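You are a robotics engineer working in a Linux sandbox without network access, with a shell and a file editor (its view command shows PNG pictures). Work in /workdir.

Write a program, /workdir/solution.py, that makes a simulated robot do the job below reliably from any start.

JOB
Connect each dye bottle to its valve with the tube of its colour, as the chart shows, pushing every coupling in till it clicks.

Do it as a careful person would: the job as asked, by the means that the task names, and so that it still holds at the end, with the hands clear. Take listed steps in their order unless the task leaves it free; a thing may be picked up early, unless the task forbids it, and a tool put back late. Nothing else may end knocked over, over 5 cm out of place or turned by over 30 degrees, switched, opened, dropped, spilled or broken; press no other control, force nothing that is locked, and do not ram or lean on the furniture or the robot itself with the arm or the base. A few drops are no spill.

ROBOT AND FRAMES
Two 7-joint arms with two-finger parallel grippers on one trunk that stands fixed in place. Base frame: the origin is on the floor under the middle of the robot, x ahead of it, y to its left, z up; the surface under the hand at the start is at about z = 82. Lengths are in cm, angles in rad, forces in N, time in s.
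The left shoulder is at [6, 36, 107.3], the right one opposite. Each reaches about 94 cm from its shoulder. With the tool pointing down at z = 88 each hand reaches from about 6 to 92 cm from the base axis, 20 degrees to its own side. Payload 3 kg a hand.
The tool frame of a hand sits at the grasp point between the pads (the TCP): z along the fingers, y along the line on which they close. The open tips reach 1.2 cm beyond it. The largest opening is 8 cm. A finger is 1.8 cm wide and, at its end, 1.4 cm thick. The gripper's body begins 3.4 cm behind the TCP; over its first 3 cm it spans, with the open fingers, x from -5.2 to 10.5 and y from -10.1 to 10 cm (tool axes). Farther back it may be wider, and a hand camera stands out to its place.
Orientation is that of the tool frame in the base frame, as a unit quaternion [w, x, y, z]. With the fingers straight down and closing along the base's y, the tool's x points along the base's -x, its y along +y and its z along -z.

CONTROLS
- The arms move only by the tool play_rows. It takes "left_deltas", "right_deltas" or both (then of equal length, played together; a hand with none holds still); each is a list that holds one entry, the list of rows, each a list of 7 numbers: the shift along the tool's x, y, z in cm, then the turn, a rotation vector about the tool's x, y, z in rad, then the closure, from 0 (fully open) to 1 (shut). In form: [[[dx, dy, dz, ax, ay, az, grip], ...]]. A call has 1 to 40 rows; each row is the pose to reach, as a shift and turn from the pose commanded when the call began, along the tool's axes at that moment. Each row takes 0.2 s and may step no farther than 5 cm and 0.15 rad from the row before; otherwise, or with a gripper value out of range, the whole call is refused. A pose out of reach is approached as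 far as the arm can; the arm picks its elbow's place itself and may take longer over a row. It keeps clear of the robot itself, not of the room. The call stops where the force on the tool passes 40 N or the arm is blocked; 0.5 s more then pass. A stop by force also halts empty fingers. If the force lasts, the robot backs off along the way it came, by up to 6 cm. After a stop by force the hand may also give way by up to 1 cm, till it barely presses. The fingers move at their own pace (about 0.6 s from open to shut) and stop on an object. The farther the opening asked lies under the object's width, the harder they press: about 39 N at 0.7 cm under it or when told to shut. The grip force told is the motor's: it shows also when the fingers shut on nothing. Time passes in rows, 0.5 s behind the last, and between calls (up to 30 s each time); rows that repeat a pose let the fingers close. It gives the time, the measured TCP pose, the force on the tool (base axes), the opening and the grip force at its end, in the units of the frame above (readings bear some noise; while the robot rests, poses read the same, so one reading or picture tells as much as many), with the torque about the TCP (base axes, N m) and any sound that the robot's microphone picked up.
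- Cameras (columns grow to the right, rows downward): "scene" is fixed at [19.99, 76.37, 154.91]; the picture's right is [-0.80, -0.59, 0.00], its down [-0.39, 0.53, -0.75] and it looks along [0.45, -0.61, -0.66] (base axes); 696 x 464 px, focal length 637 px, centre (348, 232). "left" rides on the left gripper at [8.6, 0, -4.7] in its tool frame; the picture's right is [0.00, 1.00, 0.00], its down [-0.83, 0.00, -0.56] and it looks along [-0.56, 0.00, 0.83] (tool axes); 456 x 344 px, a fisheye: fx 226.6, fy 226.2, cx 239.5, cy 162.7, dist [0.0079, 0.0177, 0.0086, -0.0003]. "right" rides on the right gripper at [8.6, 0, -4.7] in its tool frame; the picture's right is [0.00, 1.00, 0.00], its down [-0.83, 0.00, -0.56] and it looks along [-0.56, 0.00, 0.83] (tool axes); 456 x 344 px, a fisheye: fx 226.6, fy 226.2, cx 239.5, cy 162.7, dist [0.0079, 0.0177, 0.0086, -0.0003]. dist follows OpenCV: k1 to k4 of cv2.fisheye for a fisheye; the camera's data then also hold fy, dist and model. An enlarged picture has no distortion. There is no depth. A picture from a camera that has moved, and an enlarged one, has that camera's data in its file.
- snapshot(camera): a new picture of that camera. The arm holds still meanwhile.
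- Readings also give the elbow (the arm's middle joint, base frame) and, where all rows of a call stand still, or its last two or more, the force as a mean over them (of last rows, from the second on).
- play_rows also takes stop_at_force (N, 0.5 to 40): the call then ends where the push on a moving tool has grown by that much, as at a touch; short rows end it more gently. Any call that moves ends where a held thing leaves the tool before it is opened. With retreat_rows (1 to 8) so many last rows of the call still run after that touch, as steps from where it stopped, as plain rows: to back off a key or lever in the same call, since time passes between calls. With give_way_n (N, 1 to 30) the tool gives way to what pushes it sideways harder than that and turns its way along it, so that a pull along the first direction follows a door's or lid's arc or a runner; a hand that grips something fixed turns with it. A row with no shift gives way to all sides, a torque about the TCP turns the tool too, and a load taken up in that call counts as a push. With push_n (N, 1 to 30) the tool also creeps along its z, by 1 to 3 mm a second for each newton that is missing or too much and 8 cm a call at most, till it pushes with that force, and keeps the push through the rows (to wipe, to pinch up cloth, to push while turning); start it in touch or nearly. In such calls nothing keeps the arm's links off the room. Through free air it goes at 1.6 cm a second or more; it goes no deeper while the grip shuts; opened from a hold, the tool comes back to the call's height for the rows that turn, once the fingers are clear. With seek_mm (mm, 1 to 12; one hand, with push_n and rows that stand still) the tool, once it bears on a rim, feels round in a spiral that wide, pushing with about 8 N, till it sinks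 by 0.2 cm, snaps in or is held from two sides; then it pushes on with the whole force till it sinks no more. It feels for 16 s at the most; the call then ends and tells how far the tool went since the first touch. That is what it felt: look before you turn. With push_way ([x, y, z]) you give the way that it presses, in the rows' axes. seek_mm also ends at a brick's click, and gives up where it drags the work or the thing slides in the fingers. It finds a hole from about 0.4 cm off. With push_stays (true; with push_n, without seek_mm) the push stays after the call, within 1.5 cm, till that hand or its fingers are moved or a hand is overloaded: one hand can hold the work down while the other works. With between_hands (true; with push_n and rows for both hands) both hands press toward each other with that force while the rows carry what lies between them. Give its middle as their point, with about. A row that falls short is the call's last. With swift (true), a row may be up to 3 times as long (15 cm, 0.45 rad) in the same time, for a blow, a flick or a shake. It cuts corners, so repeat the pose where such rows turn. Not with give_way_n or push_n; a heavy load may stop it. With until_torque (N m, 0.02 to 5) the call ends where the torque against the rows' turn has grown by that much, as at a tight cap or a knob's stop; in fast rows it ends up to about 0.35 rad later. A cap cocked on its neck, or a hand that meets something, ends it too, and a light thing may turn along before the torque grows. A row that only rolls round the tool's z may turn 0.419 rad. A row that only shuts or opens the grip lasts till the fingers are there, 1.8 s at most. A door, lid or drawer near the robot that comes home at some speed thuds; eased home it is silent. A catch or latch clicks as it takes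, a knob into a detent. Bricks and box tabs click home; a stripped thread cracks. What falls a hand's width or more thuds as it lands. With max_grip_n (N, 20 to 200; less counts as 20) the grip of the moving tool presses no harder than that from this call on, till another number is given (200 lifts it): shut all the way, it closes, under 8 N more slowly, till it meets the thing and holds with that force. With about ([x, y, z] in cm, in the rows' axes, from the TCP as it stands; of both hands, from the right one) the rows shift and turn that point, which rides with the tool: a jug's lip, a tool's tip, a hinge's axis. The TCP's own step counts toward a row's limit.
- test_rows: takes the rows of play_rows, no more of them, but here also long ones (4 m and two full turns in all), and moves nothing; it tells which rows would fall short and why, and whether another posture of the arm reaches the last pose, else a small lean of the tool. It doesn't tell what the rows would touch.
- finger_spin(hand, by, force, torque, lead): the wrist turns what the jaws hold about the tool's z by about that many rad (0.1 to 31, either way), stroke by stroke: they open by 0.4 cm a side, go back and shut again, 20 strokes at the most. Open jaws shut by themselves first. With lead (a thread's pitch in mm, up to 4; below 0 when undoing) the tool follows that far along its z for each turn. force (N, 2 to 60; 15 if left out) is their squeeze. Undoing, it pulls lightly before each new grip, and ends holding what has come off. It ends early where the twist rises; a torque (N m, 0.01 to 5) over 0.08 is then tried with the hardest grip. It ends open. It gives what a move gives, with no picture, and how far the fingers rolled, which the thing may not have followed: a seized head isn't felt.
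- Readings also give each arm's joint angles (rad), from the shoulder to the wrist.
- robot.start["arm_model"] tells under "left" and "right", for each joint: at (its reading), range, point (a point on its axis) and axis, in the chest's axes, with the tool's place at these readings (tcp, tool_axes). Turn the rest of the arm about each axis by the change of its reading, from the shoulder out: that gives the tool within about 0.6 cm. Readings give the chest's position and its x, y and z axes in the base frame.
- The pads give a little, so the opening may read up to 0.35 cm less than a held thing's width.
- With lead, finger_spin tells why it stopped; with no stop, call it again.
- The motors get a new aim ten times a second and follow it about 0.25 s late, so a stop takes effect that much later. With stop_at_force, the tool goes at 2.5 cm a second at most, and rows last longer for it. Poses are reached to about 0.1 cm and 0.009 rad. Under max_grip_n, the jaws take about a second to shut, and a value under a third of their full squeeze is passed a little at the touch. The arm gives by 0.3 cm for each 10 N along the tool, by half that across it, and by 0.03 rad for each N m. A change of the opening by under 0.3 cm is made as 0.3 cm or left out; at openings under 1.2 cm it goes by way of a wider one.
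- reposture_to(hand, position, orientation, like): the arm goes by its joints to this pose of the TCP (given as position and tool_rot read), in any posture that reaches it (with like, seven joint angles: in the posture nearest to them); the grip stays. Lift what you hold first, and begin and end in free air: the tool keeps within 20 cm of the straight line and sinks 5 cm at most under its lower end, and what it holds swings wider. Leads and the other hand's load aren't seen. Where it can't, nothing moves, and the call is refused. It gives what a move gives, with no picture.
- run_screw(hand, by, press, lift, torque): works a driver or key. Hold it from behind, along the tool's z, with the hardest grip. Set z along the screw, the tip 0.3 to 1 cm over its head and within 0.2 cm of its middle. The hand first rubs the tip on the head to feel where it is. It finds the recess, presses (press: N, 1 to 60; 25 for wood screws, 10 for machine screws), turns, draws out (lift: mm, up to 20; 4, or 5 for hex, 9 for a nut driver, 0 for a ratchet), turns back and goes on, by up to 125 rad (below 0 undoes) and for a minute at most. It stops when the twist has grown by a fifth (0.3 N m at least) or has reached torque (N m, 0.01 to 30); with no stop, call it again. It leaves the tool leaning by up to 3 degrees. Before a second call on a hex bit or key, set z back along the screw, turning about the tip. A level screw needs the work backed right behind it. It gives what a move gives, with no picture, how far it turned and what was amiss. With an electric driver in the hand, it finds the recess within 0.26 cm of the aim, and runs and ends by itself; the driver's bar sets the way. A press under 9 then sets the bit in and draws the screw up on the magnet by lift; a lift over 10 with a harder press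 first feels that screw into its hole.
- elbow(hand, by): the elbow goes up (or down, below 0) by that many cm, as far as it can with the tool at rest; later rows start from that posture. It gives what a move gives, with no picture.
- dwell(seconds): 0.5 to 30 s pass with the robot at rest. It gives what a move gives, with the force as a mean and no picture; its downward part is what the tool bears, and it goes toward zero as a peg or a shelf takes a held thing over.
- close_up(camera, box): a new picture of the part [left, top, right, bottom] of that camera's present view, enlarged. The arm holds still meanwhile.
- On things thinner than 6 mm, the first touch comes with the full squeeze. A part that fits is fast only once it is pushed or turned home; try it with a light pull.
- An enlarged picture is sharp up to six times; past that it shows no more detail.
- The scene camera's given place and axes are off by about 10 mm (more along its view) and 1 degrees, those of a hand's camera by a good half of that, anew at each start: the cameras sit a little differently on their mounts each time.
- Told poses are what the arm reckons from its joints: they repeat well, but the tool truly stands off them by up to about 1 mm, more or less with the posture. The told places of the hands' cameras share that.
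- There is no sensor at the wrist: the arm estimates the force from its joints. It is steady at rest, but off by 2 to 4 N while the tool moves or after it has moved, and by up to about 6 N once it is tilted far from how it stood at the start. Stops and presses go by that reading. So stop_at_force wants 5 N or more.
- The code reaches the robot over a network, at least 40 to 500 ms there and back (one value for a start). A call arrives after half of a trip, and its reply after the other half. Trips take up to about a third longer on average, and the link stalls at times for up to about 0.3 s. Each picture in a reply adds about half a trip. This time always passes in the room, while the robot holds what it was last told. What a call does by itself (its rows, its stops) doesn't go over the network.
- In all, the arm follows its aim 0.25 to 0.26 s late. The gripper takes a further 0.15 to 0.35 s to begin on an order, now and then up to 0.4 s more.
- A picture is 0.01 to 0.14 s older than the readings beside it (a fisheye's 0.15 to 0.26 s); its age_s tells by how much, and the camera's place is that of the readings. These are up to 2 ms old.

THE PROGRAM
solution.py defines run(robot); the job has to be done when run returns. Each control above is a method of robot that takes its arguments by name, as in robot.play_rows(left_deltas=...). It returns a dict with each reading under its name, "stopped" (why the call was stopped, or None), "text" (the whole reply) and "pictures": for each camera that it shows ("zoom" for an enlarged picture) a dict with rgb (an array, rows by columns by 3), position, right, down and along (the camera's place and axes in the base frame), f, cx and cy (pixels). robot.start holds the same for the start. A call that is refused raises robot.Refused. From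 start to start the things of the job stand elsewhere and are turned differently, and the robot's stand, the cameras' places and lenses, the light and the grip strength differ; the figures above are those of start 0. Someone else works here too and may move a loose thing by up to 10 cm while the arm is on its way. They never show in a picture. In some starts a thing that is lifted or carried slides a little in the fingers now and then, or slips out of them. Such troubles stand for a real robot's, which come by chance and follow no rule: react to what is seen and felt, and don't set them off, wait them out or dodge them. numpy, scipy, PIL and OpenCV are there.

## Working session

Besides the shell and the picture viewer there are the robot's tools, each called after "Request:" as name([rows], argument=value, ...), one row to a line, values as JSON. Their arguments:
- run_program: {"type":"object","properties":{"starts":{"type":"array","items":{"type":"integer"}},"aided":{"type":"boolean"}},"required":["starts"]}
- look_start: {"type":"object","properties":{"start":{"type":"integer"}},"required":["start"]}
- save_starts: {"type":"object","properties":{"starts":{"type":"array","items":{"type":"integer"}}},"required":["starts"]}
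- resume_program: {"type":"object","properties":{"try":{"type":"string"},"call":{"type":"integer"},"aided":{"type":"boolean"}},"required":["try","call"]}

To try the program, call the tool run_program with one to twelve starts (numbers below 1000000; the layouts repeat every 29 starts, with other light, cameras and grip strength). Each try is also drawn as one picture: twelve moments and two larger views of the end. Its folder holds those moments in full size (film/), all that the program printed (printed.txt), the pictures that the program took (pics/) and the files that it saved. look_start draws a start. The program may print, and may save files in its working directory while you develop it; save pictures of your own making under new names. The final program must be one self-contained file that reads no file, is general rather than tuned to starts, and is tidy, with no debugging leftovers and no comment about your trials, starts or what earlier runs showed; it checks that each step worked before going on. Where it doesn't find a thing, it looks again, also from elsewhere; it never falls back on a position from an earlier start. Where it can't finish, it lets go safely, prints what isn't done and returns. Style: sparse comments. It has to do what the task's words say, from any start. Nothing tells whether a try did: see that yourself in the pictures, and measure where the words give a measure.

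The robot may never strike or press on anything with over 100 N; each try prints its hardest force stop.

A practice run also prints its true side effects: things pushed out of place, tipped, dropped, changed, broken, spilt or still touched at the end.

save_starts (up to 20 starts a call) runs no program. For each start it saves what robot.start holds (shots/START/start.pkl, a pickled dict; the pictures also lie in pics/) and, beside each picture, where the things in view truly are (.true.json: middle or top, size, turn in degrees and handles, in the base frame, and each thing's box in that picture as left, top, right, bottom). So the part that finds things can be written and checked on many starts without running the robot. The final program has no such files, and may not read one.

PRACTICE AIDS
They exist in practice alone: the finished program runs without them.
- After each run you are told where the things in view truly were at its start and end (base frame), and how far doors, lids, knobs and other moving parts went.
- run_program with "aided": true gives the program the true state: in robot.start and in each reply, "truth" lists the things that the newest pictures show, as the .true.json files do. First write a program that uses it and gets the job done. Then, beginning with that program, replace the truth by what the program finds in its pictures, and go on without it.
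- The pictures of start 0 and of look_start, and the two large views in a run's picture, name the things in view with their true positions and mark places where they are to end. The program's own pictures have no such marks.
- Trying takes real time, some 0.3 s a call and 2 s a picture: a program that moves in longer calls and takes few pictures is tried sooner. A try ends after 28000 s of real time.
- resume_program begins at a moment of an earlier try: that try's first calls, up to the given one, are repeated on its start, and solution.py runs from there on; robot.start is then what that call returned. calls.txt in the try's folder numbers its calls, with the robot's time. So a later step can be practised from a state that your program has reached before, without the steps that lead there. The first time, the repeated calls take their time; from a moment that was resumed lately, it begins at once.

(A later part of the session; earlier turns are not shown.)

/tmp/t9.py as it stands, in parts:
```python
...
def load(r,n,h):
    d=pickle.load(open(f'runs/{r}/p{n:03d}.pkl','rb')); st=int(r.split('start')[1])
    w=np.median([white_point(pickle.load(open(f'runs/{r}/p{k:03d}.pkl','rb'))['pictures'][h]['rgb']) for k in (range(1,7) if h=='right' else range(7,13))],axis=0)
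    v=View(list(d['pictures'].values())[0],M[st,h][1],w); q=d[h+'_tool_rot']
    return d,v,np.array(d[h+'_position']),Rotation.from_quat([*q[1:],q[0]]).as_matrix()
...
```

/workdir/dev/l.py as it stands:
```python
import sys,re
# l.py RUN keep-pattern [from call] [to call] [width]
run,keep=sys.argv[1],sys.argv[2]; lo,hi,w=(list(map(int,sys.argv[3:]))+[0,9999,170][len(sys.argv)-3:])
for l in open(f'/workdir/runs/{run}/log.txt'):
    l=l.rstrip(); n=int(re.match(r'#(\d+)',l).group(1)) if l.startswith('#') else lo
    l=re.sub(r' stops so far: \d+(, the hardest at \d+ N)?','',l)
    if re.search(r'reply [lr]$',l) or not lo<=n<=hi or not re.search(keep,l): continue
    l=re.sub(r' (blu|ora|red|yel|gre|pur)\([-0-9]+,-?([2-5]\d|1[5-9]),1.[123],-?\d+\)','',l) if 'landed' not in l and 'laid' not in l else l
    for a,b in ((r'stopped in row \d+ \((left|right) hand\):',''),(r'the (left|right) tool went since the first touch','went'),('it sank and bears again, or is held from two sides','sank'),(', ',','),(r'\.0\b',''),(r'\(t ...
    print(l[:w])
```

View /workdir/pics/m.png

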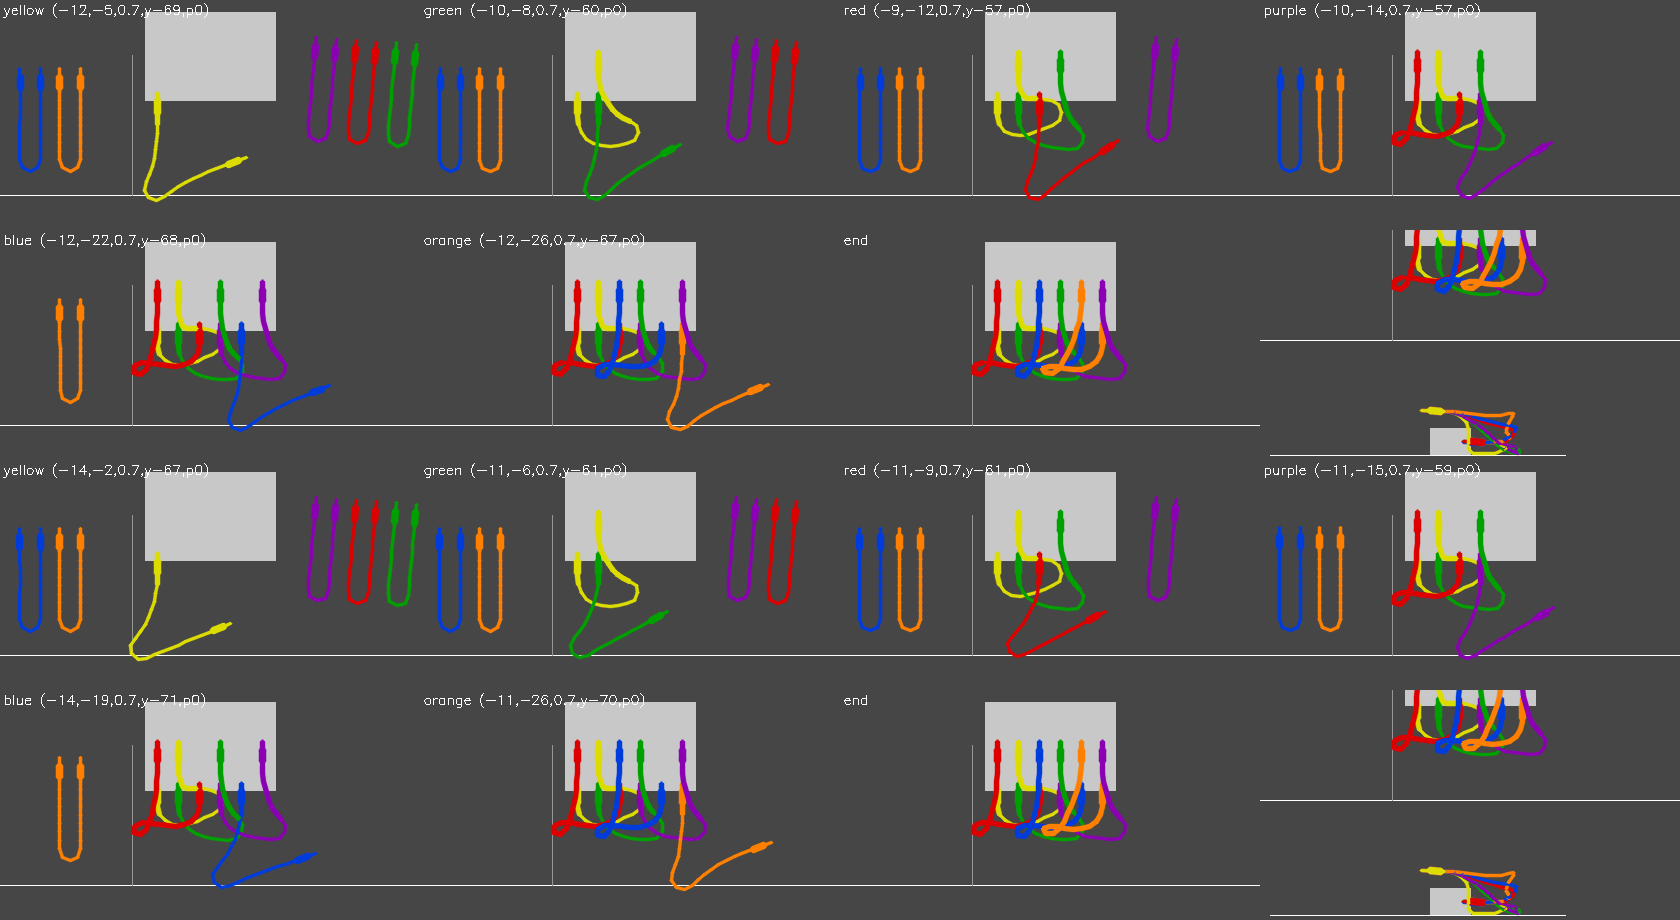

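```bash
cd /workdir && python - <<'E'
import pickle,glob,numpy as np
np.set_printoptions(suppress=True,precision=2,linewidth=200)
for r in ('020_start13',):
  for f in sorted(glob.glob(f'runs/{r}/p*.pkl'))[5::2]:
    d=pickle.load(open(f,'rb')); print(f[-7:-4],round(d['time']),np.round(d['left_position']),np.array(d['left_joint angles']),'|',np.round(d['right_position']),np.array(d['right_joint angles']))
st=pickle.load(open('shots/0/start.pkl','rb'))
print([j['range'] for j in st['arm_model']['left']['joints']] if 'joints' in st['arm_model']['left'] else st['arm_model']['left'])
print([j['range'] for j in st['arm_model']['right']['joints']])
E
grep -h "reply" runs/020_start13/log.txt | tail -12 | cut -c1-330; echo; python dev/l.py 020_start24 "reply|TROUBLE|ADVANCE|touch|laid" 155 260 210
```

```text
006 16 [ 34.  46. 108.] [-0.16 -1.12 -0.26  2.99 -0.16  0.93 -0.24] | [43.  6. 97.] [ 0.43  0.1   0.47  2.29 -0.56  0.61  1.33]
008 26 [ 47.   7. 102.] [ 1.97 -0.28 -1.31  2.28 -0.33  0.97  0.86] | [ 34. -46. 108.] [ 0.19 -1.26 -0.58  2.96 -0.59  1.07  0.09]
010 31 [43.  7. 91.] [ 1.71  0.01 -1.08  2.62 -0.73  0.3   1.31] | [ 34. -46. 108.] [ 0.18 -1.26 -0.58  2.96 -0.59  1.07  0.09]
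012 35 [42.  7. 97.] [ 1.72 -0.32 -1.03  2.6  -0.92  0.63  1.4 ] | [ 34. -46. 108.] [ 0.18 -1.26 -0.58  2.96 -0.59  1.07  0.09]
014 44 [ 34.  46. 108.] [ 0.53 -1.51 -0.79  2.91 -0.93  1.35  0.37] | [ 50. -21. 102.] [ 0.77 -0.2  -0.44  2.42 -0.11  0.91  0.41]
016 52 [ 34.  46. 108.] [ 0.52 -1.51 -0.79  2.91 -0.93  1.35  0.37] | [ 55. -15.  91.] [ 0.85  0.18 -0.41  2.43  0.75  0.3  -1.09]
018 79 [51. 19. 89.] [ 1.74 -1.33 -1.79  2.56 -1.86  0.61 -0.41] | [43.  5. 95.] [ 0.25  0.14  0.62  2.33 -0.67  0.56  1.4 ]
020 102 [ 34.  46. 108.] [ 0.5  -1.5  -0.8   2.91 -0.91  1.32  0.34] | [ 57. -30. 102.] [ 0.01 -0.04  0.12  2.26  0.    0.92  0.13]
022 113 [ 42.   5. 107.] [ 1.45 -0.28 -0.7   2.31 -0.2   1.06  0.87] | [ 34. -46. 108.] [-0.23 -1.1  -0.19  2.98 -0.06  0.92 -0.32]
024 141 [43. 13. 95.] [ 1.92 -0.93 -1.35  2.66 -1.46  1.08  1.57] | [ 34. -46. 108.] [-0.23 -1.1  -0.19  2.98 -0.06  0.93 -0.32]
{'at': [0.00279, -0.21799, 0.09303, 2.23559, 0.02234, 1.12347, 0.08343], 'range': [[-2.86234, 2.86234], [-1.72788, 1.72788], [-2.86234, 2.86234], [0.10472, 3.03687], [-2.86234, 2.86234], [-0.57596, 3.12414], [-3.64774, 2.07694]], 'point': [[6.0, 36.0, 0.0], [6.0, 36.0, 0.0], [-0.83, 36.02, 30.85], [7.19, 35.23, 32.63], [45.22, 31.85, 23.44], [45.22, 31.85, 23.44], [53.99, 31.11, 12.74]], 'axis': [[0.0, 0.0, -1.0], [0.0027, 1.0, 0.0], [0.2162, -0.0006, -0.9763], [0.0934, 0.9954, 0.0201], [-0.8983, 0.0755, 0.4329], [0.0837, 0.9965, -0.0001], [0.0004, 0.0001, 1.0]], 'slides': [False, False, False, False, False, False, False], 'tcp': [53.98, 31.11, 2.74], 'tool_axes': [[-1.0, 0.0004, 0.0004], [0.0004, 1.0, -0.0001], [-0.0004, -0.0001, -1.0]]}
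#56 p19 t89    reply r the right tool went since the first touch: [0.95, 0.0, 0.01] heard: snap stopped in row 3 (right hand): it sank and bears again, or is held from two sides

#156 p40 t275 ADVANCE green [1] left 1 0 TRUE ([61.4,-10.1,90.8],-1,-1) ([52.5,1.7,83],56,17)
#159 p41 t283 TROUBLE the green coupling is not as it seemed blu(3,35,1.4,-1) blu(3,39,1.4,-1) gre(-2,10,1.2,56) gre(7,-2,9,-1) ora(3,27,1.4,-1) ora(3,31,1.4,-1) red(12,-25,1.4,4) red(12,-29,1.4,2) yel(3,19,1.4
#164 p42 t295 ADVANCE green [1] left None 10.54 TRUE ([61.4,-10.1,90.8],-1,-1) ([52.5,1.7,83],56,17)
#171 p43 t306 touch left 10.54 1.08 [-.35,.35,0] 3.02 True [-.03,-.06,-.3]
#172 p43 t308 TROUBLE the green tube is not in the fingers as it should be blu(3,35,1.4,-1) blu(3,39,1.4,-1) gre(-1,11,.9,59) gre(7,-2,9,-1) ora(3,27,1.4,-1) ora(3,31,1.4,-1) red(12,-25,1.4,4) red(12,-29,1.4,2)
#177 p43 t319 reply l heard: thud,thud
#192 p49 t341 ADVANCE green [1] left None 8 TRUE ([42.8,16.7,90.6],269,1) ([36.6,25.8,82.7],75,0)
#196 p50 t352 reply l the force on the tool passed its limit at 51 N 
#196 p50 t352 TROUBLE the left hand was stopped: the force on the tool passed its limit at 51 N 
#203 p53 t362 ADVANCE green [1] left None 4.88 TRUE ([40.1,23.8,90.5],248,1) ([36.1,35.5,82.7],59,0)
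#206 p54 t370 reply l the force on the tool passed its limit at 40 N 
#206 p54 t370 TROUBLE the left hand was stopped: the force on the tool passed its limit at 40 N Traceback (most recent call last):
  File "<stdin>", line 8, in <module>
KeyError: 'joints'
```

```bash
cd /workdir && wc -l src/*.py dev/*.py && cat src/a_vision.py
```

```text
  479 src/a_vision.py
  140 src/b_robot.py
  475 src/c_job.py
   48 src/dbg.py
   21 src/x1.py
   20 src/x2.py
    1 src/x3.py
   38 dev/base.py
   34 dev/cam.py
   21 dev/e1.py
   10 dev/e10.py
   24 dev/e11.py
   22 dev/e12.py
   24 dev/e2.py
   18 dev/e3.py
   20 dev/e4.py
   14 dev/e5.py
   24 dev/e6.py
   21 dev/e7.py
   17 dev/e8.py
   13 dev/e9.py
   14 dev/g.py
   10 dev/l.py
   21 dev/lay.py
   17 dev/mont.py
   38 dev/off.py
   88 dev/rod.py
   10 dev/show.py
   11 dev/v.py
  171 dev/vis.py
 1864 total
"""Connects the dye bottles of a dosing unit to their valves, as the chart beside it shows.

Lengths are in cm. One hand plugs a coupling in while the other holds the loose unit down.
"""
import collections
import contextlib
import itertools

import cv2
import numpy as np
from scipy.optimize import least_squares, linear_sum_assignment
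from scipy.spatial.transform import Rotation

BENCH = 82.0
TRAY_FLOOR = 0.5
PITCH = 4.2
VALVE_HEIGHT = 2.6
BOTTLE_ROW = np.array([8.3, 0.0, 6.2])
RADIUS, HALF_BODY, TO_TIP = 0.71, 1.32, 2.6
TUBE, SEATED = 0.25, 1.28
X, Y, Z = np.eye(3)

# Hue of each dye, and how far below and above it a pixel may lie (degrees).
HUES = {"red": (-2, 22, 12), "orange": (23, 12, 13), "yellow": (49, 12, 22),
        "green": (130, 35, 35), "blue": (228, 22, 20), "purple": (272, 22, 30)}


def normed(v):
    return v / (np.linalg.norm(v, axis=-1, keepdims=True) + 1e-12)


def about_z(angle):
    return Rotation.from_rotvec(angle * Z).as_matrix()


def heading(yaw, pitch=0.0):
    return np.stack(np.broadcast_arrays(np.cos(yaw) * np.cos(pitch), np.sin(yaw) * np.cos(pitch),
                                        np.sin(pitch)), -1)


def wrapped(angle):
    return (angle + np.pi) % (2 * np.pi) - np.pi


def ramp(value, zero, one):
    return np.clip((value - zero) / (one - zero), 0, 1)


def patch_points(centre, across, down, half_w, half_h, step):
    s = np.arange(-round(half_w / step), round(half_w / step) + 1) * step
    t = np.arange(-round(half_h / step), round(half_h / step) + 1) * step
    return centre + s[None, :, None] * across + t[:, None, None] * down


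def white_point(rgb):
    image = rgb.astype(np.float32)
    top, low = image.max(2), image.min(2)
    pale = (top - low < 0.3 * top) & (top < 250)
    if pale.sum() < 200:
        return np.full(3, 220, np.float32)
    white = np.median(image[pale & (top >= np.percentile(top[pale], 85))], axis=0)
    return white * max(1.0, 170 / white.mean())


class View:
    """A picture with its camera; `mount` corrects the told place (turn, shift; camera axes)."""

    def __init__(self, picture, mount=None, white=None):
        self.white = white_point(picture["rgb"]) if white is None else white
        self.image = (picture["rgb"] / self.white).astype(np.float32)
        u, _, vt = np.linalg.svd(np.array([picture[k] for k in ("right", "down", "along")], float))
        self.told_axes, self.told_place = u @ vt, np.array(picture["position"], float)
        self.f = np.array([picture["f"], picture.get("fy", picture["f"])], float)
        self.c = np.array([picture["cx"], picture["cy"]], float)
        self.k = np.array(picture["dist"], float) if picture.get("model") == "fisheye" else None
        self.set_mount(np.zeros(6) if mount is None else mount)

    def set_mount(self, mount):
        self.axes = Rotation.from_rotvec(mount[:3]).as_matrix() @ self.told_axes
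        self.place = self.told_place + mount[3:] @ self.told_axes

    def _stretch(self, t):
        t2, k = t * t, self.k
        return 1 + t2 * (k[0] + t2 * (k[1] + t2 * (k[2] + t2 * k[3])))

    def project(self, points):
        q = (np.asarray(points, float) - self.place) @ self.axes.T
        if self.k is None:
            return q[..., :2] / np.maximum(q[..., 2:], 1e-3) * self.f + self.c
        r = np.hypot(q[..., 0], q[..., 1]) + 1e-9
        t = np.arctan2(r, q[..., 2])
        return q[..., :2] * (t * self._stretch(t) / r)[..., None] * self.f + self.c

    def ray(self, pixels):
        m = (np.asarray(pixels, float) - self.c) / self.f
        if self.k is None:
            return normed(np.concatenate([m, np.ones_like(m[..., :1])], -1) @ self.axes)
        d = np.linalg.norm(m, axis=-1) + 1e-9
        t = d
        for _ in range(12):
            t = d / self._stretch(t)
        return np.concatenate([m * (np.sin(t) / d)[..., None], np.cos(t)[..., None]], -1) @ self.axes

    def on_level(self, pixels, z):
        r = self.ray(pixels)
        return self.place + r * ((z - self.place[2]) / np.minimum(r[..., 2], -1e-3))[..., None]

    def inside(self, pixels, margin=0):
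        h, w = self.image.shape[:2]
        return ((pixels >= margin) & (pixels <= [w - 1 - margin, h - 1 - margin])).all(-1)

    def sample(self, points, image=None, order=cv2.INTER_LINEAR):
        """The picture at an array (rows, columns, 3) of points in the room."""
        return lookup(self.image if image is None else image, self.project(points), order)

    def tint(self, colour, blur=0.7):
        """How strongly each pixel has that colour, from 0 to about 0.8."""
        hue, saturation, value = cv2.split(
            cv2.cvtColor(cv2.GaussianBlur(self.image, (0, 0), blur), cv2.COLOR_RGB2HSV))
        middle, below, above = HUES[colour]
        off = (hue - middle + 180) % 360 - 180
        share = ramp(off, -below - 3, -below + 3) * ramp(off, above + 3, above - 3)
        return (share * saturation * value * ramp(saturation, 0.12, 0.3)).astype(np.float32)


def lookup(image, pixels, order=cv2.INTER_LINEAR):
    uv = np.clip(pixels, -1e4, 1e4).astype(np.float32)
    return cv2.remap(image, uv[..., 0], uv[..., 1], order)


class Solid:
    """A box from `low` to `high` in a frame of its own."""

    def __init__(self, origin, axes, low, high):
        self.origin, self.axes, self.low, self.high = origin, axes, np.array(low), np.array(high)

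    def gap(self, points):
        q = (points - self.origin) @ self.axes
        out = np.maximum(self.low - q, q - self.high)
        return np.linalg.norm(np.maximum(out, 0), axis=-1) + np.minimum(out.max(-1), 0)

    def hides(self, eye, points, margin=0.25):
        start, way = (eye - self.origin) @ self.axes, (points - eye) @ self.axes + 1e-9
        a, b = (self.low - margin - start) / way, (self.high + margin - start) / way
        enter, leave = np.minimum(a, b).max(-1), np.maximum(a, b).min(-1)
        return (enter < leave) & (enter < 1) & (leave > 0)


class Unit:
    """The dosing unit. Its x goes into the sockets, its y to the left; origin amid the valve faces.

    Sockets 0 to 5 are the valves and 6 to 11 the bottles, each from left to right.
    """

    def __init__(self, origin, yaw):
        self.origin, self.yaw, self.axes = np.array(origin, float), float(yaw), about_z(yaw)
        row = np.outer((2.5 - np.arange(6)) * PITCH, Y)
        self.places = np.vstack([row, row + BOTTLE_ROW])
        self.sockets = self.world(self.places)
        self.bench = self.origin[2] - VALVE_HEIGHT
        self.dyes = self.world([[[10.6, y + dy, z] for dy in (-1.2, -0.9, 0.9, 1.2) for z in (6.6, 7.2, 7.8)]
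                                for y in row[:, 1]])

    def world(self, local):
        return self.origin + np.asarray(local, float) @ self.axes.T

    def local(self, point):
        return (np.asarray(point, float) - self.origin) @ self.axes

    def solids(self, plugged):
        boxes = [((0.6, -13, -2.6), (8, 13, 2.8)), ((0, -11.4, -0.9), (0.6, 11.4, 0.9)),
                 ((8, -13, -2.6), (17.5, 13, 4.2)), ((8.3, -11.4, 4.2), (10.3, 11.4, 7.1)),
                 ((10.3, -12.5, 4.2), (14.3, 12.5, 11.5)), ((10.8, -12, 11.5), (13.8, 12, 13.8))]
        boxes += [(self.places[s] - [3.5, 0.7, 0.7], self.places[s] + [0, 0.7, 0.7]) for s in plugged]
        return [Solid(self.origin, self.axes, *box) for box in boxes]


def rough_unit(view):
    """Where the white block with its row of coloured bottles stands, and how well that fits."""
    image = cv2.GaussianBlur(view.image, (0, 0), 1.0)
    top, low = image.max(2), image.min(2)
    white, dark = ramp(low, 0.4, 0.65), ramp(top, 0.55, 0.4)
    vivid = ramp((top - low) / (top + 0.1), 0.3, 0.5)
    gaps, centres = np.arange(-2, 3) * PITCH, (np.arange(6) - 2.5) * PITCH
    marks = [(white, [(x, y, 2.45) for x in (3.8, 6.3) for y in np.linspace(-12, 12, 9)]),
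             (white, [(0.6, y, z) for y in (-12.2, *gaps, 12.2) for z in (-1.5, 1.0)]),
             (dark, [(-1.5, y, -2.35) for y in np.linspace(-12, 12, 9)]),
             (dark, [(8.3, y, 4.05) for y in gaps]),
             (1 - white, [(x, y, 2.45) for x in (3.8, 6.3) for y in (-14, 14)]),
             (vivid, [(11.0, y + d, 6.8) for y in centres for d in (-1.3, 1.3)]),
             (white, [(10.4, y, 11.2) for y in centres]),
             (dark, [(12.3, y, 13.8) for y in centres])]
    step = 0.5
    floor = patch_points(np.array([65.0, 0, BENCH + VALVE_HEIGHT]), Y, X, 60, 45, step)
    levels = {(n, z): view.sample(floor + z * Z, cue)
              for n, (cue, points) in enumerate(marks) for z in {p[2] for p in points}}
    best = (None, 0.0)
    for yaw in np.radians(np.arange(-30, 31, 3)):
        score = np.zeros(floor.shape[:2], np.float32)
        for n, (_, points) in enumerate(marks):
            for point in points:
                shift = np.round(about_z(yaw)[:2] @ point / step).astype(int)
                score += np.roll(levels[n, point[2]], -shift, (0, 1)) / (len(points) * len(marks))
        i, j = np.unravel_index(score.argmax(), score.shape)
        if score[i, j] > best[1]:
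            best = (Unit(floor[i, j], yaw), float(score[i, j]))
    return best


def find_bore(view, centre, axes, search):
    """The pixel of the dark bore of a socket near `centre`, or None."""
    step, radius = 0.05, 0.6
    if not view.inside(view.project(centre), 6):
        return None
    points = patch_points(centre, axes[:, 1], axes[:, 2], search + radius, search + radius, step)
    grey = view.sample(points, order=cv2.INTER_CUBIC).mean(2)
    n = round(radius / step)
    r = np.hypot(*np.mgrid[-n:n + 1, -n:n + 1]) * step
    score = cv2.matchTemplate(grey, ramp(r, 0.25, 0.45).astype(np.float32), cv2.TM_CCOEFF_NORMED,
                              mask=(r <= radius).astype(np.float32))
    score = np.nan_to_num(score, nan=0, posinf=0, neginf=0)
    i, j = np.unravel_index(score.argmax(), score.shape)
    if score[i, j] < 0.75 or not (0 < i < score.shape[0] - 1 and 0 < j < score.shape[1] - 1):
        return None
    window = grey[i:i + 2 * n + 1, j:j + 2 * n + 1]
    if window[(r > 0.45) & (r < radius)].mean() - window[r < 0.2].mean() < 0.07:
        return None

    def peak(a, b, c):
        return 0.5 * (a - c) / min(a - 2 * b + c, -1e-9)

    shift = peak(*score[i, j - 1:j + 2]) * axes[:, 1] + peak(*score[i - 1:i + 2, j]) * axes[:, 2]
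    return view.project(points[i + n, j + n] + shift * step)


def fit_unit(views, unit, sockets, searches, mount=None):
    """Fits the unit to the bores of `sockets`; without a `mount`, its height and the mount as well.

    Gives the unit, the mount and the sockets seen where the fit puts them, once for each view.
    """
    free = 10 if mount is None else 3
    start = np.array([*unit.origin[:2], unit.yaw, unit.origin[2], *(np.zeros(6) if mount is None else mount)])
    spread = np.array([1.0, 1.0, 0.06, 0.5, 0.01, 0.01, 0.01, 0.5, 0.5, 0.7])[:free]

    def build(values):
        values = np.concatenate([values, start[free:]])
        for view in views:
            view.set_mount(values[4:])
        return Unit(values[[0, 1, 3]], values[2]), values[4:]

    def misses(values):
        placed = build(values)[0].sockets
        return np.concatenate([view.project(placed[list(bores)]) - np.array(list(bores.values()))
                               for view, bores in zip(views, found) if bores])

    values = start[:free]
    for search in searches:
        unit = build(values)[0]
        found = [{s: bore for s in sockets
                  if (bore := find_bore(view, unit.sockets[s], unit.axes, search)) is not None}
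                 for view in views]
        if not any(found):
            return unit, start[4:], []
        values = least_squares(lambda v: np.append(misses(v) / 0.4, (v - start[:free]) / spread),
                               values, loss="soft_l1").x
    close = np.linalg.norm(misses(values), axis=1) < 1.2
    return *build(values), [s for s, good in zip(itertools.chain(*found), close) if good]


def outlines(view, centres, axes):
    """Pixels round the outlines of coupling bodies at these poses, and their outward normals."""
    to_eye = view.place - centres
    along = (to_eye * axes).sum(-1, keepdims=True)
    aside = to_eye - along * axes
    near, across = normed(aside)[:, None], np.cross(axes, normed(aside))[:, None]
    edge = np.arccos(np.minimum(RADIUS / (np.linalg.norm(aside, axis=-1, keepdims=True) + 1e-9), 0.999))
    share = np.linspace(0, 1, 16)
    turns = {end: edge + share * (np.where(end * along > HALF_BODY, 2 * np.pi, 0) - 2 * edge) for end in (-1, 1)}
    rear, front = (view.project((centres + end * HALF_BODY * axes)[:, None] + RADIUS * (
        np.cos(turn)[..., None] * near + np.sin(turn)[..., None] * across)) for end, turn in turns.items())
    front = front[:, ::-1]
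    between = np.linspace(0, 1, 12)[1:-1, None]
    corners = np.concatenate([rear, rear[:, -1:] + between * (front[:, :1] - rear[:, -1:]),
                              front, front[:, -1:] + between * (rear[:, :1] - front[:, -1:])], 1)
    sides = np.roll(corners, -1, 1) - corners
    points = corners + sides / 2
    normals = sides[..., ::-1] * [1, -1]
    outward = np.sign((normals * (points - points.mean(1, keepdims=True))).sum((1, 2), keepdims=True))
    behind_ferrule = np.abs((turns[-1][:, 1:] + turns[-1][:, :-1]) / 2 - np.pi) < 0.6
    normals[:, :len(share) - 1][behind_ferrule] = 0
    return points, normals * outward


def fit_coupling(views, colour, frame, centre, spread, full=1.0):
    """Fits a coupling's body to the edges of its colour; it is thought to lie along the x of `frame`.

    `spread` is the doubt about its shift along the frame's axes, its yaw and its pitch. Tints
    over `full` count alike. Gives the body's middle, its axis and the share of its outline shown.
    """
    tints = [full * np.tanh(view.tint(colour) / full) for view in views]
    scales = [view.f[0] / np.linalg.norm(view.place - centre) for view in views]
    random = np.random.default_rng(0)

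    def poses(values):
        return centre + values[:, :3] @ frame.T, heading(values[:, 3], values[:, 4]) @ frame.T

    def steps(values, images, reach):
        for view, image, scale in zip(views, images, scales):
            points, normals = outlines(view, *poses(values))
            offset = normed(normals) * max(1.2, reach * scale)
            inner, outer = lookup(image, points - offset), lookup(image, points + offset)
            lengths = np.linalg.norm(normals, axis=-1)
            yield (inner - outer) / (np.maximum(inner, outer) + 0.1), lengths / lengths.sum(1, keepdims=True)

    mean, covariance = np.zeros(5), np.diag(np.square(spread))
    for reach in (0.25, 0.12, 0.06, 0.025):
        images = [cv2.GaussianBlur(t, (0, 0), max(0.3, 0.5 * reach * s)) for t, s in zip(tints, scales)]
        covariance += np.diag(np.square(0.4 * reach * np.array(spread)))
        for _ in range(7):
            values = random.multivariate_normal(mean, covariance, 300)
            score = sum((step * weight).sum(1) for step, weight in steps(values, images, reach))
            best = values[np.argsort(0.004 * np.square(values / spread).sum(1) - score)[:30]]
            covariance = (best - mean).T @ (best - mean) / len(best)
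            mean = best.mean(0)
    shown = min(((step > 0.2) * weight).sum() for step, weight in steps(mean[None], tints, 0.07))
    middle, axis = poses(mean[None])
    return middle[0], axis[0], float(shown)


def tinted(view, spots, colours):
    """Whether each set of spots shows its colour."""
    return np.array([np.median(view.sample(row[None], view.tint(colour))) > 0.07
                     for row, colour in zip(spots, colours)])


def sorted_colours(views, spots, percentile):
    """Gives each of six sets of spots a colour of its own, or None."""
    table = np.mean([[np.percentile(view.sample(spots, view.tint(colour)), percentile, axis=-1)
                      for colour in HUES] for view in views], axis=0).T
    chosen = linear_sum_assignment(-table)[1]
    if (chosen == table.argmax(1)).all() and table.max(1).min() > 0.06:
        return [list(HUES)[n] for n in chosen]
    return None


def read_chart(view, bench):
    """The colour of the line that ends at each of the chart's six valve dots, and the chart's board."""
    pitch, height, lean = 6.35, 7.6, 0.55
    grey = view.image.max(2)
    match = np.zeros_like(grey)
    for radius in (2.5, 3.5, 4.5, 6):
        n = int(np.ceil(1.7 * radius))
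        dot = ramp(np.hypot(*np.mgrid[-n:n + 1, -n:n + 1]), radius - 1, radius + 1).astype(np.float32)
        padded = cv2.copyMakeBorder(grey, n, n, n, n, cv2.BORDER_REPLICATE)
        match = np.maximum(match, cv2.matchTemplate(padded, dot, cv2.TM_CCOEFF_NORMED))
    peaks = np.argwhere((match == cv2.dilate(match, np.ones((7, 7)))) & (match > 0.75) & (grey < 0.5))
    dots = view.on_level(peaks[np.argsort(-match[tuple(peaks.T)])[:40], ::-1], bench + height)
    for first, last in itertools.permutations(dots, 2):
        span = first - last
        if abs(np.linalg.norm(span) / (5 * pitch) - 1) > 0.12 or span[1] < abs(span[0]):
            continue
        off = np.linalg.norm(np.linspace(first, last, 6)[:, None] - dots, axis=-1)
        if off.min(1).max() > 0.9:
            continue
        row, left = dots[off.argmin(1)], normed(span)
        up = np.cos(lean) * Z + np.sin(lean) * np.cross(left, Z)
        stub = patch_points(1.4 * up, left, up, 0.4, 0.3, 0.1).reshape(-1, 3)
        colours = sorted_colours([view], row[:, None] + stub, 75)
        if colours:
            axes = np.column_stack([np.cross(left, up), left, up])
            return colours, Solid(row.mean(0), axes, (0, -21, -9), (8, 21, 22))
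    return None, None


class Ground:
    """The bench seen from above in one picture, less what the solids hide."""

    STEP = 0.15

    def __init__(self, view, unit, solids, edge):
        self.view = view
        centre = np.array([unit.origin[0] + 2, view.place[1], unit.bench + RADIUS + TRAY_FLOOR / 2])
        self.points = patch_points(centre, Y, X, 36, 28, self.STEP)
        self.pixels = view.project(self.points)
        coarse = self.points[::2, ::2]
        hidden = np.any([solid.hides(view.place, coarse) for solid in solids], axis=0)
        hidden = hidden.repeat(2, 0).repeat(2, 1)[:self.points.shape[0], :self.points.shape[1]]
        self.seen = view.inside(self.pixels) & ~hidden & (self.points[..., 0] > edge)
        self.tints = {colour: lookup(view.tint(colour), self.pixels) * self.seen for colour in HUES}
        self.rim = self._rims()

    def _rims(self):
        """The trays' rims: long straight edges between pale and dark, carried on under what lies across."""
        grey = np.log(lookup(self.view.image.max(2), self.pixels) + 0.1)
        plain = cv2.erode((self.seen & (sum(self.tints.values()) < 0.12) & (grey > -2.1)).astype(np.uint8), disc(1))
        smooth = cv2.medianBlur(grey, 5)
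        darkest = cv2.erode(np.where(plain, smooth, 9).astype(np.float32), disc(4))
        edge = (plain * (smooth - darkest > 0.45)).astype(np.uint8)
        lines = cv2.HoughLinesP(edge, 1, np.pi / 360, 45, minLineLength=50, maxLineGap=35)
        rim = np.zeros_like(edge)
        for line in [] if lines is None else lines.reshape(-1, 2, 2).tolist():
            cv2.line(rim, *map(tuple, line), 1, 2)
        return rim | edge

    def clutter(self, colour, middle=None, axis=None):
        """How much lies in the fingers' way, less that colour: all of it, or the stretch at `middle`."""
        taken = 2.0 * self.rim
        for name, tint in self.tints.items():
            there = tint > 0.07
            if name == colour and middle is None:
                continue
            if name == colour:
                offset, way = (self.points - middle)[..., :2], normed(axis[:2])
                there &= np.linalg.norm(offset - np.clip(offset @ way, -3, 1)[..., None] * way, axis=-1) > 1.25
            taken = np.maximum(taken, there)
        return taken.astype(np.float32)

    def at(self, image, points):
        cells = (np.asarray(points)[..., 1::-1] - self.points[0, 0, 1::-1]) / self.STEP
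        flat = lookup(image.astype(np.float32), cells.reshape(-1, cells.shape[-2], 2))
        return flat.reshape(cells.shape[:-1])

    def couplings(self, colour):
        """The couplings of that colour that lie about, as (middle, axis towards the stem, doubt)."""
        tint = self.tints[colour]
        thick = cv2.morphologyEx(tint, cv2.MORPH_OPEN, disc(3))
        thick = cv2.GaussianBlur(thick * (cv2.morphologyEx(tint, cv2.MORPH_OPEN, disc(13)) < 0.08), (0, 0), 3)
        peaks = np.argwhere((thick == cv2.dilate(thick, disc(4))) & (thick > 0.06))
        found = []
        for i, j in sorted(peaks, key=lambda p: -thick[tuple(p)])[:8]:
            if any(np.linalg.norm((self.points[i, j] - middle)[:2]) < 1.2 for middle, *_ in found):
                continue
            strength = np.minimum(tint / thick[i, j], 1)
            centre, yaw = self._likeliest(strength, self.points[i, j])
            middle, axis, shown = fit_coupling([self.view], colour, about_z(yaw), centre,
                                               [0.4, 0.3, 0.15, 0.2, 0.05])
            behind, before = (self._tube_behind(strength, middle, way) for way in (axis, -axis))
            if shown > 0.55 and behind > 0.12:
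                found.append((middle, axis, 6 * max(0, 0.9 - shown) + 1.5 * (before > 0.5 * behind)))
        return found

    def stretches(self, colour):
        """Points along the tube of that colour, as (point, direction up to its sign)."""
        tint, found = cv2.GaussianBlur(self.tints[colour], (0, 0), 1.5), []
        yaws = np.radians(np.arange(0, 180, 10))
        along = np.linspace(-1.2, 1.2, 9)[:, None] * heading(yaws)[:, None]
        ridge = (tint > 0.06) & (tint > 2 * cv2.morphologyEx(tint, cv2.MORPH_OPEN, disc(4)))
        while ridge.any():
            cell = np.unravel_index((tint * ridge).argmax(), tint.shape)
            point = self.points[cell]
            ridge &= np.linalg.norm(self.points - point, axis=-1) > 1.5
            line = self.at(tint, point + along).min(1)
            if line.max() > 0.5 * tint[cell]:
                low = self.view.on_level(self.view.project(point), point[2] - RADIUS + TUBE)
                found.append((low, heading(yaws[line.argmax()])))
        return found

    def _likeliest(self, strength, near):
        yaws = np.radians(np.arange(0, 180, 10))
        axes, sides = heading(yaws)[:, None], heading(yaws + np.pi / 2)[:, None]

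        def mean(centre, across):
            a, b = (m.reshape(-1, 1) for m in np.meshgrid(np.linspace(-1.15, 1.15, 7), across))
            return self.at(strength, centre + a * axes + b * sides).mean(1)

        centres = [near + [*shift, 0] for shift in itertools.product(np.linspace(-0.6, 0.6, 5), repeat=2)]
        score = np.array([mean(c, (-0.45, 0, 0.45)) - 0.7 * mean(c, (-1.15, 1.15)) for c in centres])
        i, j = np.unravel_index(score.argmax(), score.shape)
        ways = (yaws[j], yaws[j] + np.pi)
        return centres[i], max(ways, key=lambda yaw: self._tube_behind(strength, centres[i], heading(yaw)))

    def _tube_behind(self, strength, middle, axis):
        back, swing = np.meshgrid(np.linspace(2.6, 4.1, 6), np.linspace(-0.3, 0.3, 13), indexing="ij")
        points = middle - back[..., None] * heading(np.arctan2(axis[1], axis[0]) + swing)
        return self.at(strength, points).max(1).mean()


def disc(radius):
    return cv2.getStructuringElement(cv2.MORPH_ELLIPSE, (2 * radius + 1, 2 * radius + 1))
```

```bash
cd /workdir && cat src/b_robot.py && cat src/dbg.py && cat src/x3.py && cat mk.sh
```

```text
DOWN = np.diag([-1.0, 1.0, -1.0])
LEAN = 0.35


class Trouble(Exception):
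    """A step went wrong in a way that looking again may mend."""


def attitude(angles):
    """The tool's axes for (yaw, lean, roll): it faces along the yaw, its fingers forward by the lean."""
    yaw, lean, roll = angles
    return Rotation.from_euler("ZXY", [yaw, roll, -lean]).as_matrix() @ DOWN


def angles_of(axes, near_yaw):
    yaw, roll, lean = Rotation.from_matrix(axes @ DOWN).as_euler("ZXY") * [1, 1, -1]
    return np.array([near_yaw + wrapped(yaw - near_yaw), lean, roll])


def hand_points(opening):
    """Points on the gripper that could meet something first, in the tool's frame."""
    body = itertools.product((-2.2, 0, 2.2), np.linspace(-10.2, 10.2, 15), (-3.4, -7, -10.3))
    block = itertools.product((-5.3,), (-2.5, 0, 2.5), (-4.5, -8.3))
    camera = itertools.product((7.4, 11.1), (-2.1, 0, 2.1), (-5.0, -8.5))
    fingers = [(x, side * (opening / 2 + thick), z) for x in (-0.9, 0.9) for side in (-1, 1)
               for thick, z in ((0, 1.2), (1.4, 1.2), (1.5, -0.8), (2.4, -2.4))]
    return np.array([*body, *block, *camera, *fingers])


def tip_depth(lean):
    """How far the fingers' lowest corner lies under the TCP."""
    return 1.2 * np.cos(lean) + 0.9 * abs(np.sin(lean))


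class Link:
    """The robot, its latest readings and the sounds heard so far."""

    def __init__(self, robot):
        self.robot, self.readings, self.sounds = robot, dict(robot.start), []

    def call(self, control, **arguments):
        try:
            reply = getattr(self.robot, control)(**arguments)
        except self.robot.Refused as refusal:
            raise Trouble(f"{control} was refused: {refusal}")
        self.readings.update(reply)
        if reply.get("heard"):
            self.sounds.append(str(reply["heard"]))
        return reply


class Hand:
    def __init__(self, link, name):
        self.link, self.name, self.side = link, name, 1 if name == "left" else -1
        self.closure, self.yaw, self.taken_at = 0.0, 0.0, None
        self.mount, self.white, self.bench = np.zeros(6), None, BENCH
        self.shoulder = np.array([6, 36 * self.side, 107.3])
        self.first = View(link.readings["pictures"][name]), self.position, self.axes

    @property
    def position(self):
        return np.array(self.link.readings[self.name + "_position"], float)

    @property
    def axes(self):
        w, x, y, z = self.link.readings[self.name + "_tool_rot"]
        return Rotation.from_quat([x, y, z, w]).as_matrix()

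    @property
    def angles(self):
        return angles_of(self.axes, self.yaw)

    @property
    def opening(self):
        return float(self.link.readings[self.name + "_gripper_width"])

    def reaches(self, position, angles):
        """Whether arm and wrist have room to spare at that pose."""
        along = attitude(angles)[:, 2]
        wrist = position - 20.7 * along - self.shoulder
        stretch = np.hypot(wrist @ along, np.linalg.norm(np.cross(wrist, along)) - 8.8)
        twist = self.side * (angles[0] - np.arctan2(wrist[1], wrist[0]))
        return 20 < stretch < 70.5 and -3.3 < twist < 1.75

    def play(self, rows, **options):
        rows = [[*map(float, row), self.closure] for row in rows]
        return self.link.call("play_rows", **{self.name + "_deltas": [rows]}, **options)["stopped"]

    def move(self, position, angles=None, step=4.0, settle=0, opening=None, **options):
        """Goes straight towards a pose; gives the reason if that was stopped."""
        angles = self.angles if angles is None else np.array(angles, float)
        if opening is not None:
            self.closure = float(np.clip(1 - opening / 8, 0, 1))
        for _ in range(5):
            start, start_angles, axes = self.position, self.angles, self.axes
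            count = int(max(np.linalg.norm(position - start) / step, np.abs(angles - start_angles).sum() / 0.14)) + 1
            shares = np.arange(1, min(count, 40 - settle) + 1) / count
            shares = shares[shares * np.abs(angles - start_angles).sum() < 2.6]
            rows = [[*(share * (position - start) @ axes), *Rotation.from_matrix(
                axes.T @ attitude(start_angles + share * (angles - start_angles))).as_rotvec()] for share in shares]
            stopped = self.play(rows + rows[-1:] * settle, **options)
            self.yaw = start_angles[0] + shares[-1] * (angles[0] - start_angles[0])
            if stopped or len(shares) == count:
                return stopped
        return "too far"

    def go(self, position, angles=None, within=0.6, **options):
        """As move, for free air: not getting there is trouble."""
        for _ in range(2):
            stopped = self.move(position, angles, **options)
            if stopped:
                raise Trouble(f"the {self.name} hand was stopped: {stopped}")
            if np.linalg.norm(self.position - position) < within:
                return
        raise Trouble(f"the {self.name} hand can't reach {np.round(position, 1)}")

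    def grip(self, opening, lift=0.0):
        self.closure = float(np.clip(1 - opening / 8, 0, 1))
        self.play([[*(lift * Z @ self.axes), 0, 0, 0]] * 4)

    def press(self, way, force, rows, **options):
        return self.play([[0] * 6] * rows, push_n=force, push_way=[*map(float, way @ self.axes)], **options)

    def look(self):
        picture = self.link.call("snapshot", camera=self.name)["pictures"][self.name]
        return View(picture, self.mount, self.white)

    def look_at(self, point, half_width):
        """An enlarged picture that shows that many cm to each side of a point."""
        view, position, axes = self.first
        view.set_mount(self.mount)
        as_at_first = position + axes @ ((point - self.position) @ self.axes)
        half = np.clip(half_width * view.f[0] / np.linalg.norm(as_at_first - view.place), 40, 150)
        size = np.array(view.image.shape[1::-1])
        middle = np.clip(view.project(as_at_first), half, size - half)
        box = [int(round(edge)) for edge in (*(middle - half), *(middle + half))]
        return View(self.link.call("close_up", camera=self.name, box=box)["pictures"]["zoom"],
                    self.mount, self.white)


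import pickle
np.set_printoptions(suppress=True, precision=2, linewidth=200)
LOG = open("log.txt", "w", buffering=1)
LINK = []
def note(tag, *things):
    out = [np.round(t, 2).tolist() if isinstance(t, (np.ndarray, float, np.floating)) else t for t in things]
    link = LINK[0]
    colours = [t for t in things if isinstance(t, str) and t in HUES]
    points = [t for t in things if isinstance(t, np.ndarray) and t.shape == (3,) and t[2] > 70]
    truth = [t for t in link.readings.get("truth", []) if colours and t["name"] == colours[0] + " coupling"]
    if truth and points:
        truth = [min(truth, key=lambda t: np.linalg.norm(t["centre"] - points[0]))]
    extra = [(t["centre"], t.get("yaw", -90) + 90, 90 - t.get("tilt", 90)) for t in truth]
    print(f"#{link.count} p{link.pics} t{link.readings['time']:.0f} {tag}", *out, *(["TRUE", *extra] if extra else []), file=LOG)
_call = Link.call
Link.count = Link.pics = 0
def call(self, control, **arguments):
    LINK[:] = [self]
    reply = _call(self, control, **arguments)
    self.count += 1
    if reply.get("pictures"):
        self.pics += 1
        pickle.dump({**self.readings}, open(f"p{self.pics:03d}.pkl", "wb"))
    extra = [l for l in reply["text"].split("\n") if l and not l.startswith(("left", "right", "chest", "time", "truth", "taken", "stops so far"))]
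    extra = [e.split("; the commanded")[0] for e in extra if "changed by as much as was asked" not in e]
    if control == "play_rows" and extra:
        note("   reply", [k for k in arguments if k.endswith("deltas")][0][0], *extra)
    return reply
Link.call = call
def ends(job):
    out = []
    for t in job.link.readings.get("truth", []):
        if t["name"].endswith("coupling") and job.unit is not None:
            p = job.unit.local(t["centre"])
            if min(np.linalg.norm(job.unit.places - [0.9, 0, 0] - p, axis=1)) > 0.6:
                out.append(f"{t['name'][:3]}({p[0]:.0f},{p[1]:.0f},{p[2] + 2.6:.1f},{(t.get('yaw', -90) + 180) % 180 - 90:.0f})")
    return " ".join(sorted(out))
LIMIT, MAXT = 9, 99
_note = note
TROUBLES = []
def note(tag, *things):
    _note(tag, *things)
    if tag == "TROUBLE":
        TROUBLES.append(things)
        if len(TROUBLES) > MAXT:
            raise RuntimeError("too many troubles")
LIMIT, MAXT = 3, 5
#!/bin/sh
cd /workdir; cat src/a_vision.py src/b_robot.py src/c_job.py src/dbg.py $1 > solution.py; python -m py_compile solution.py; rm -rf __pycache__; date
```

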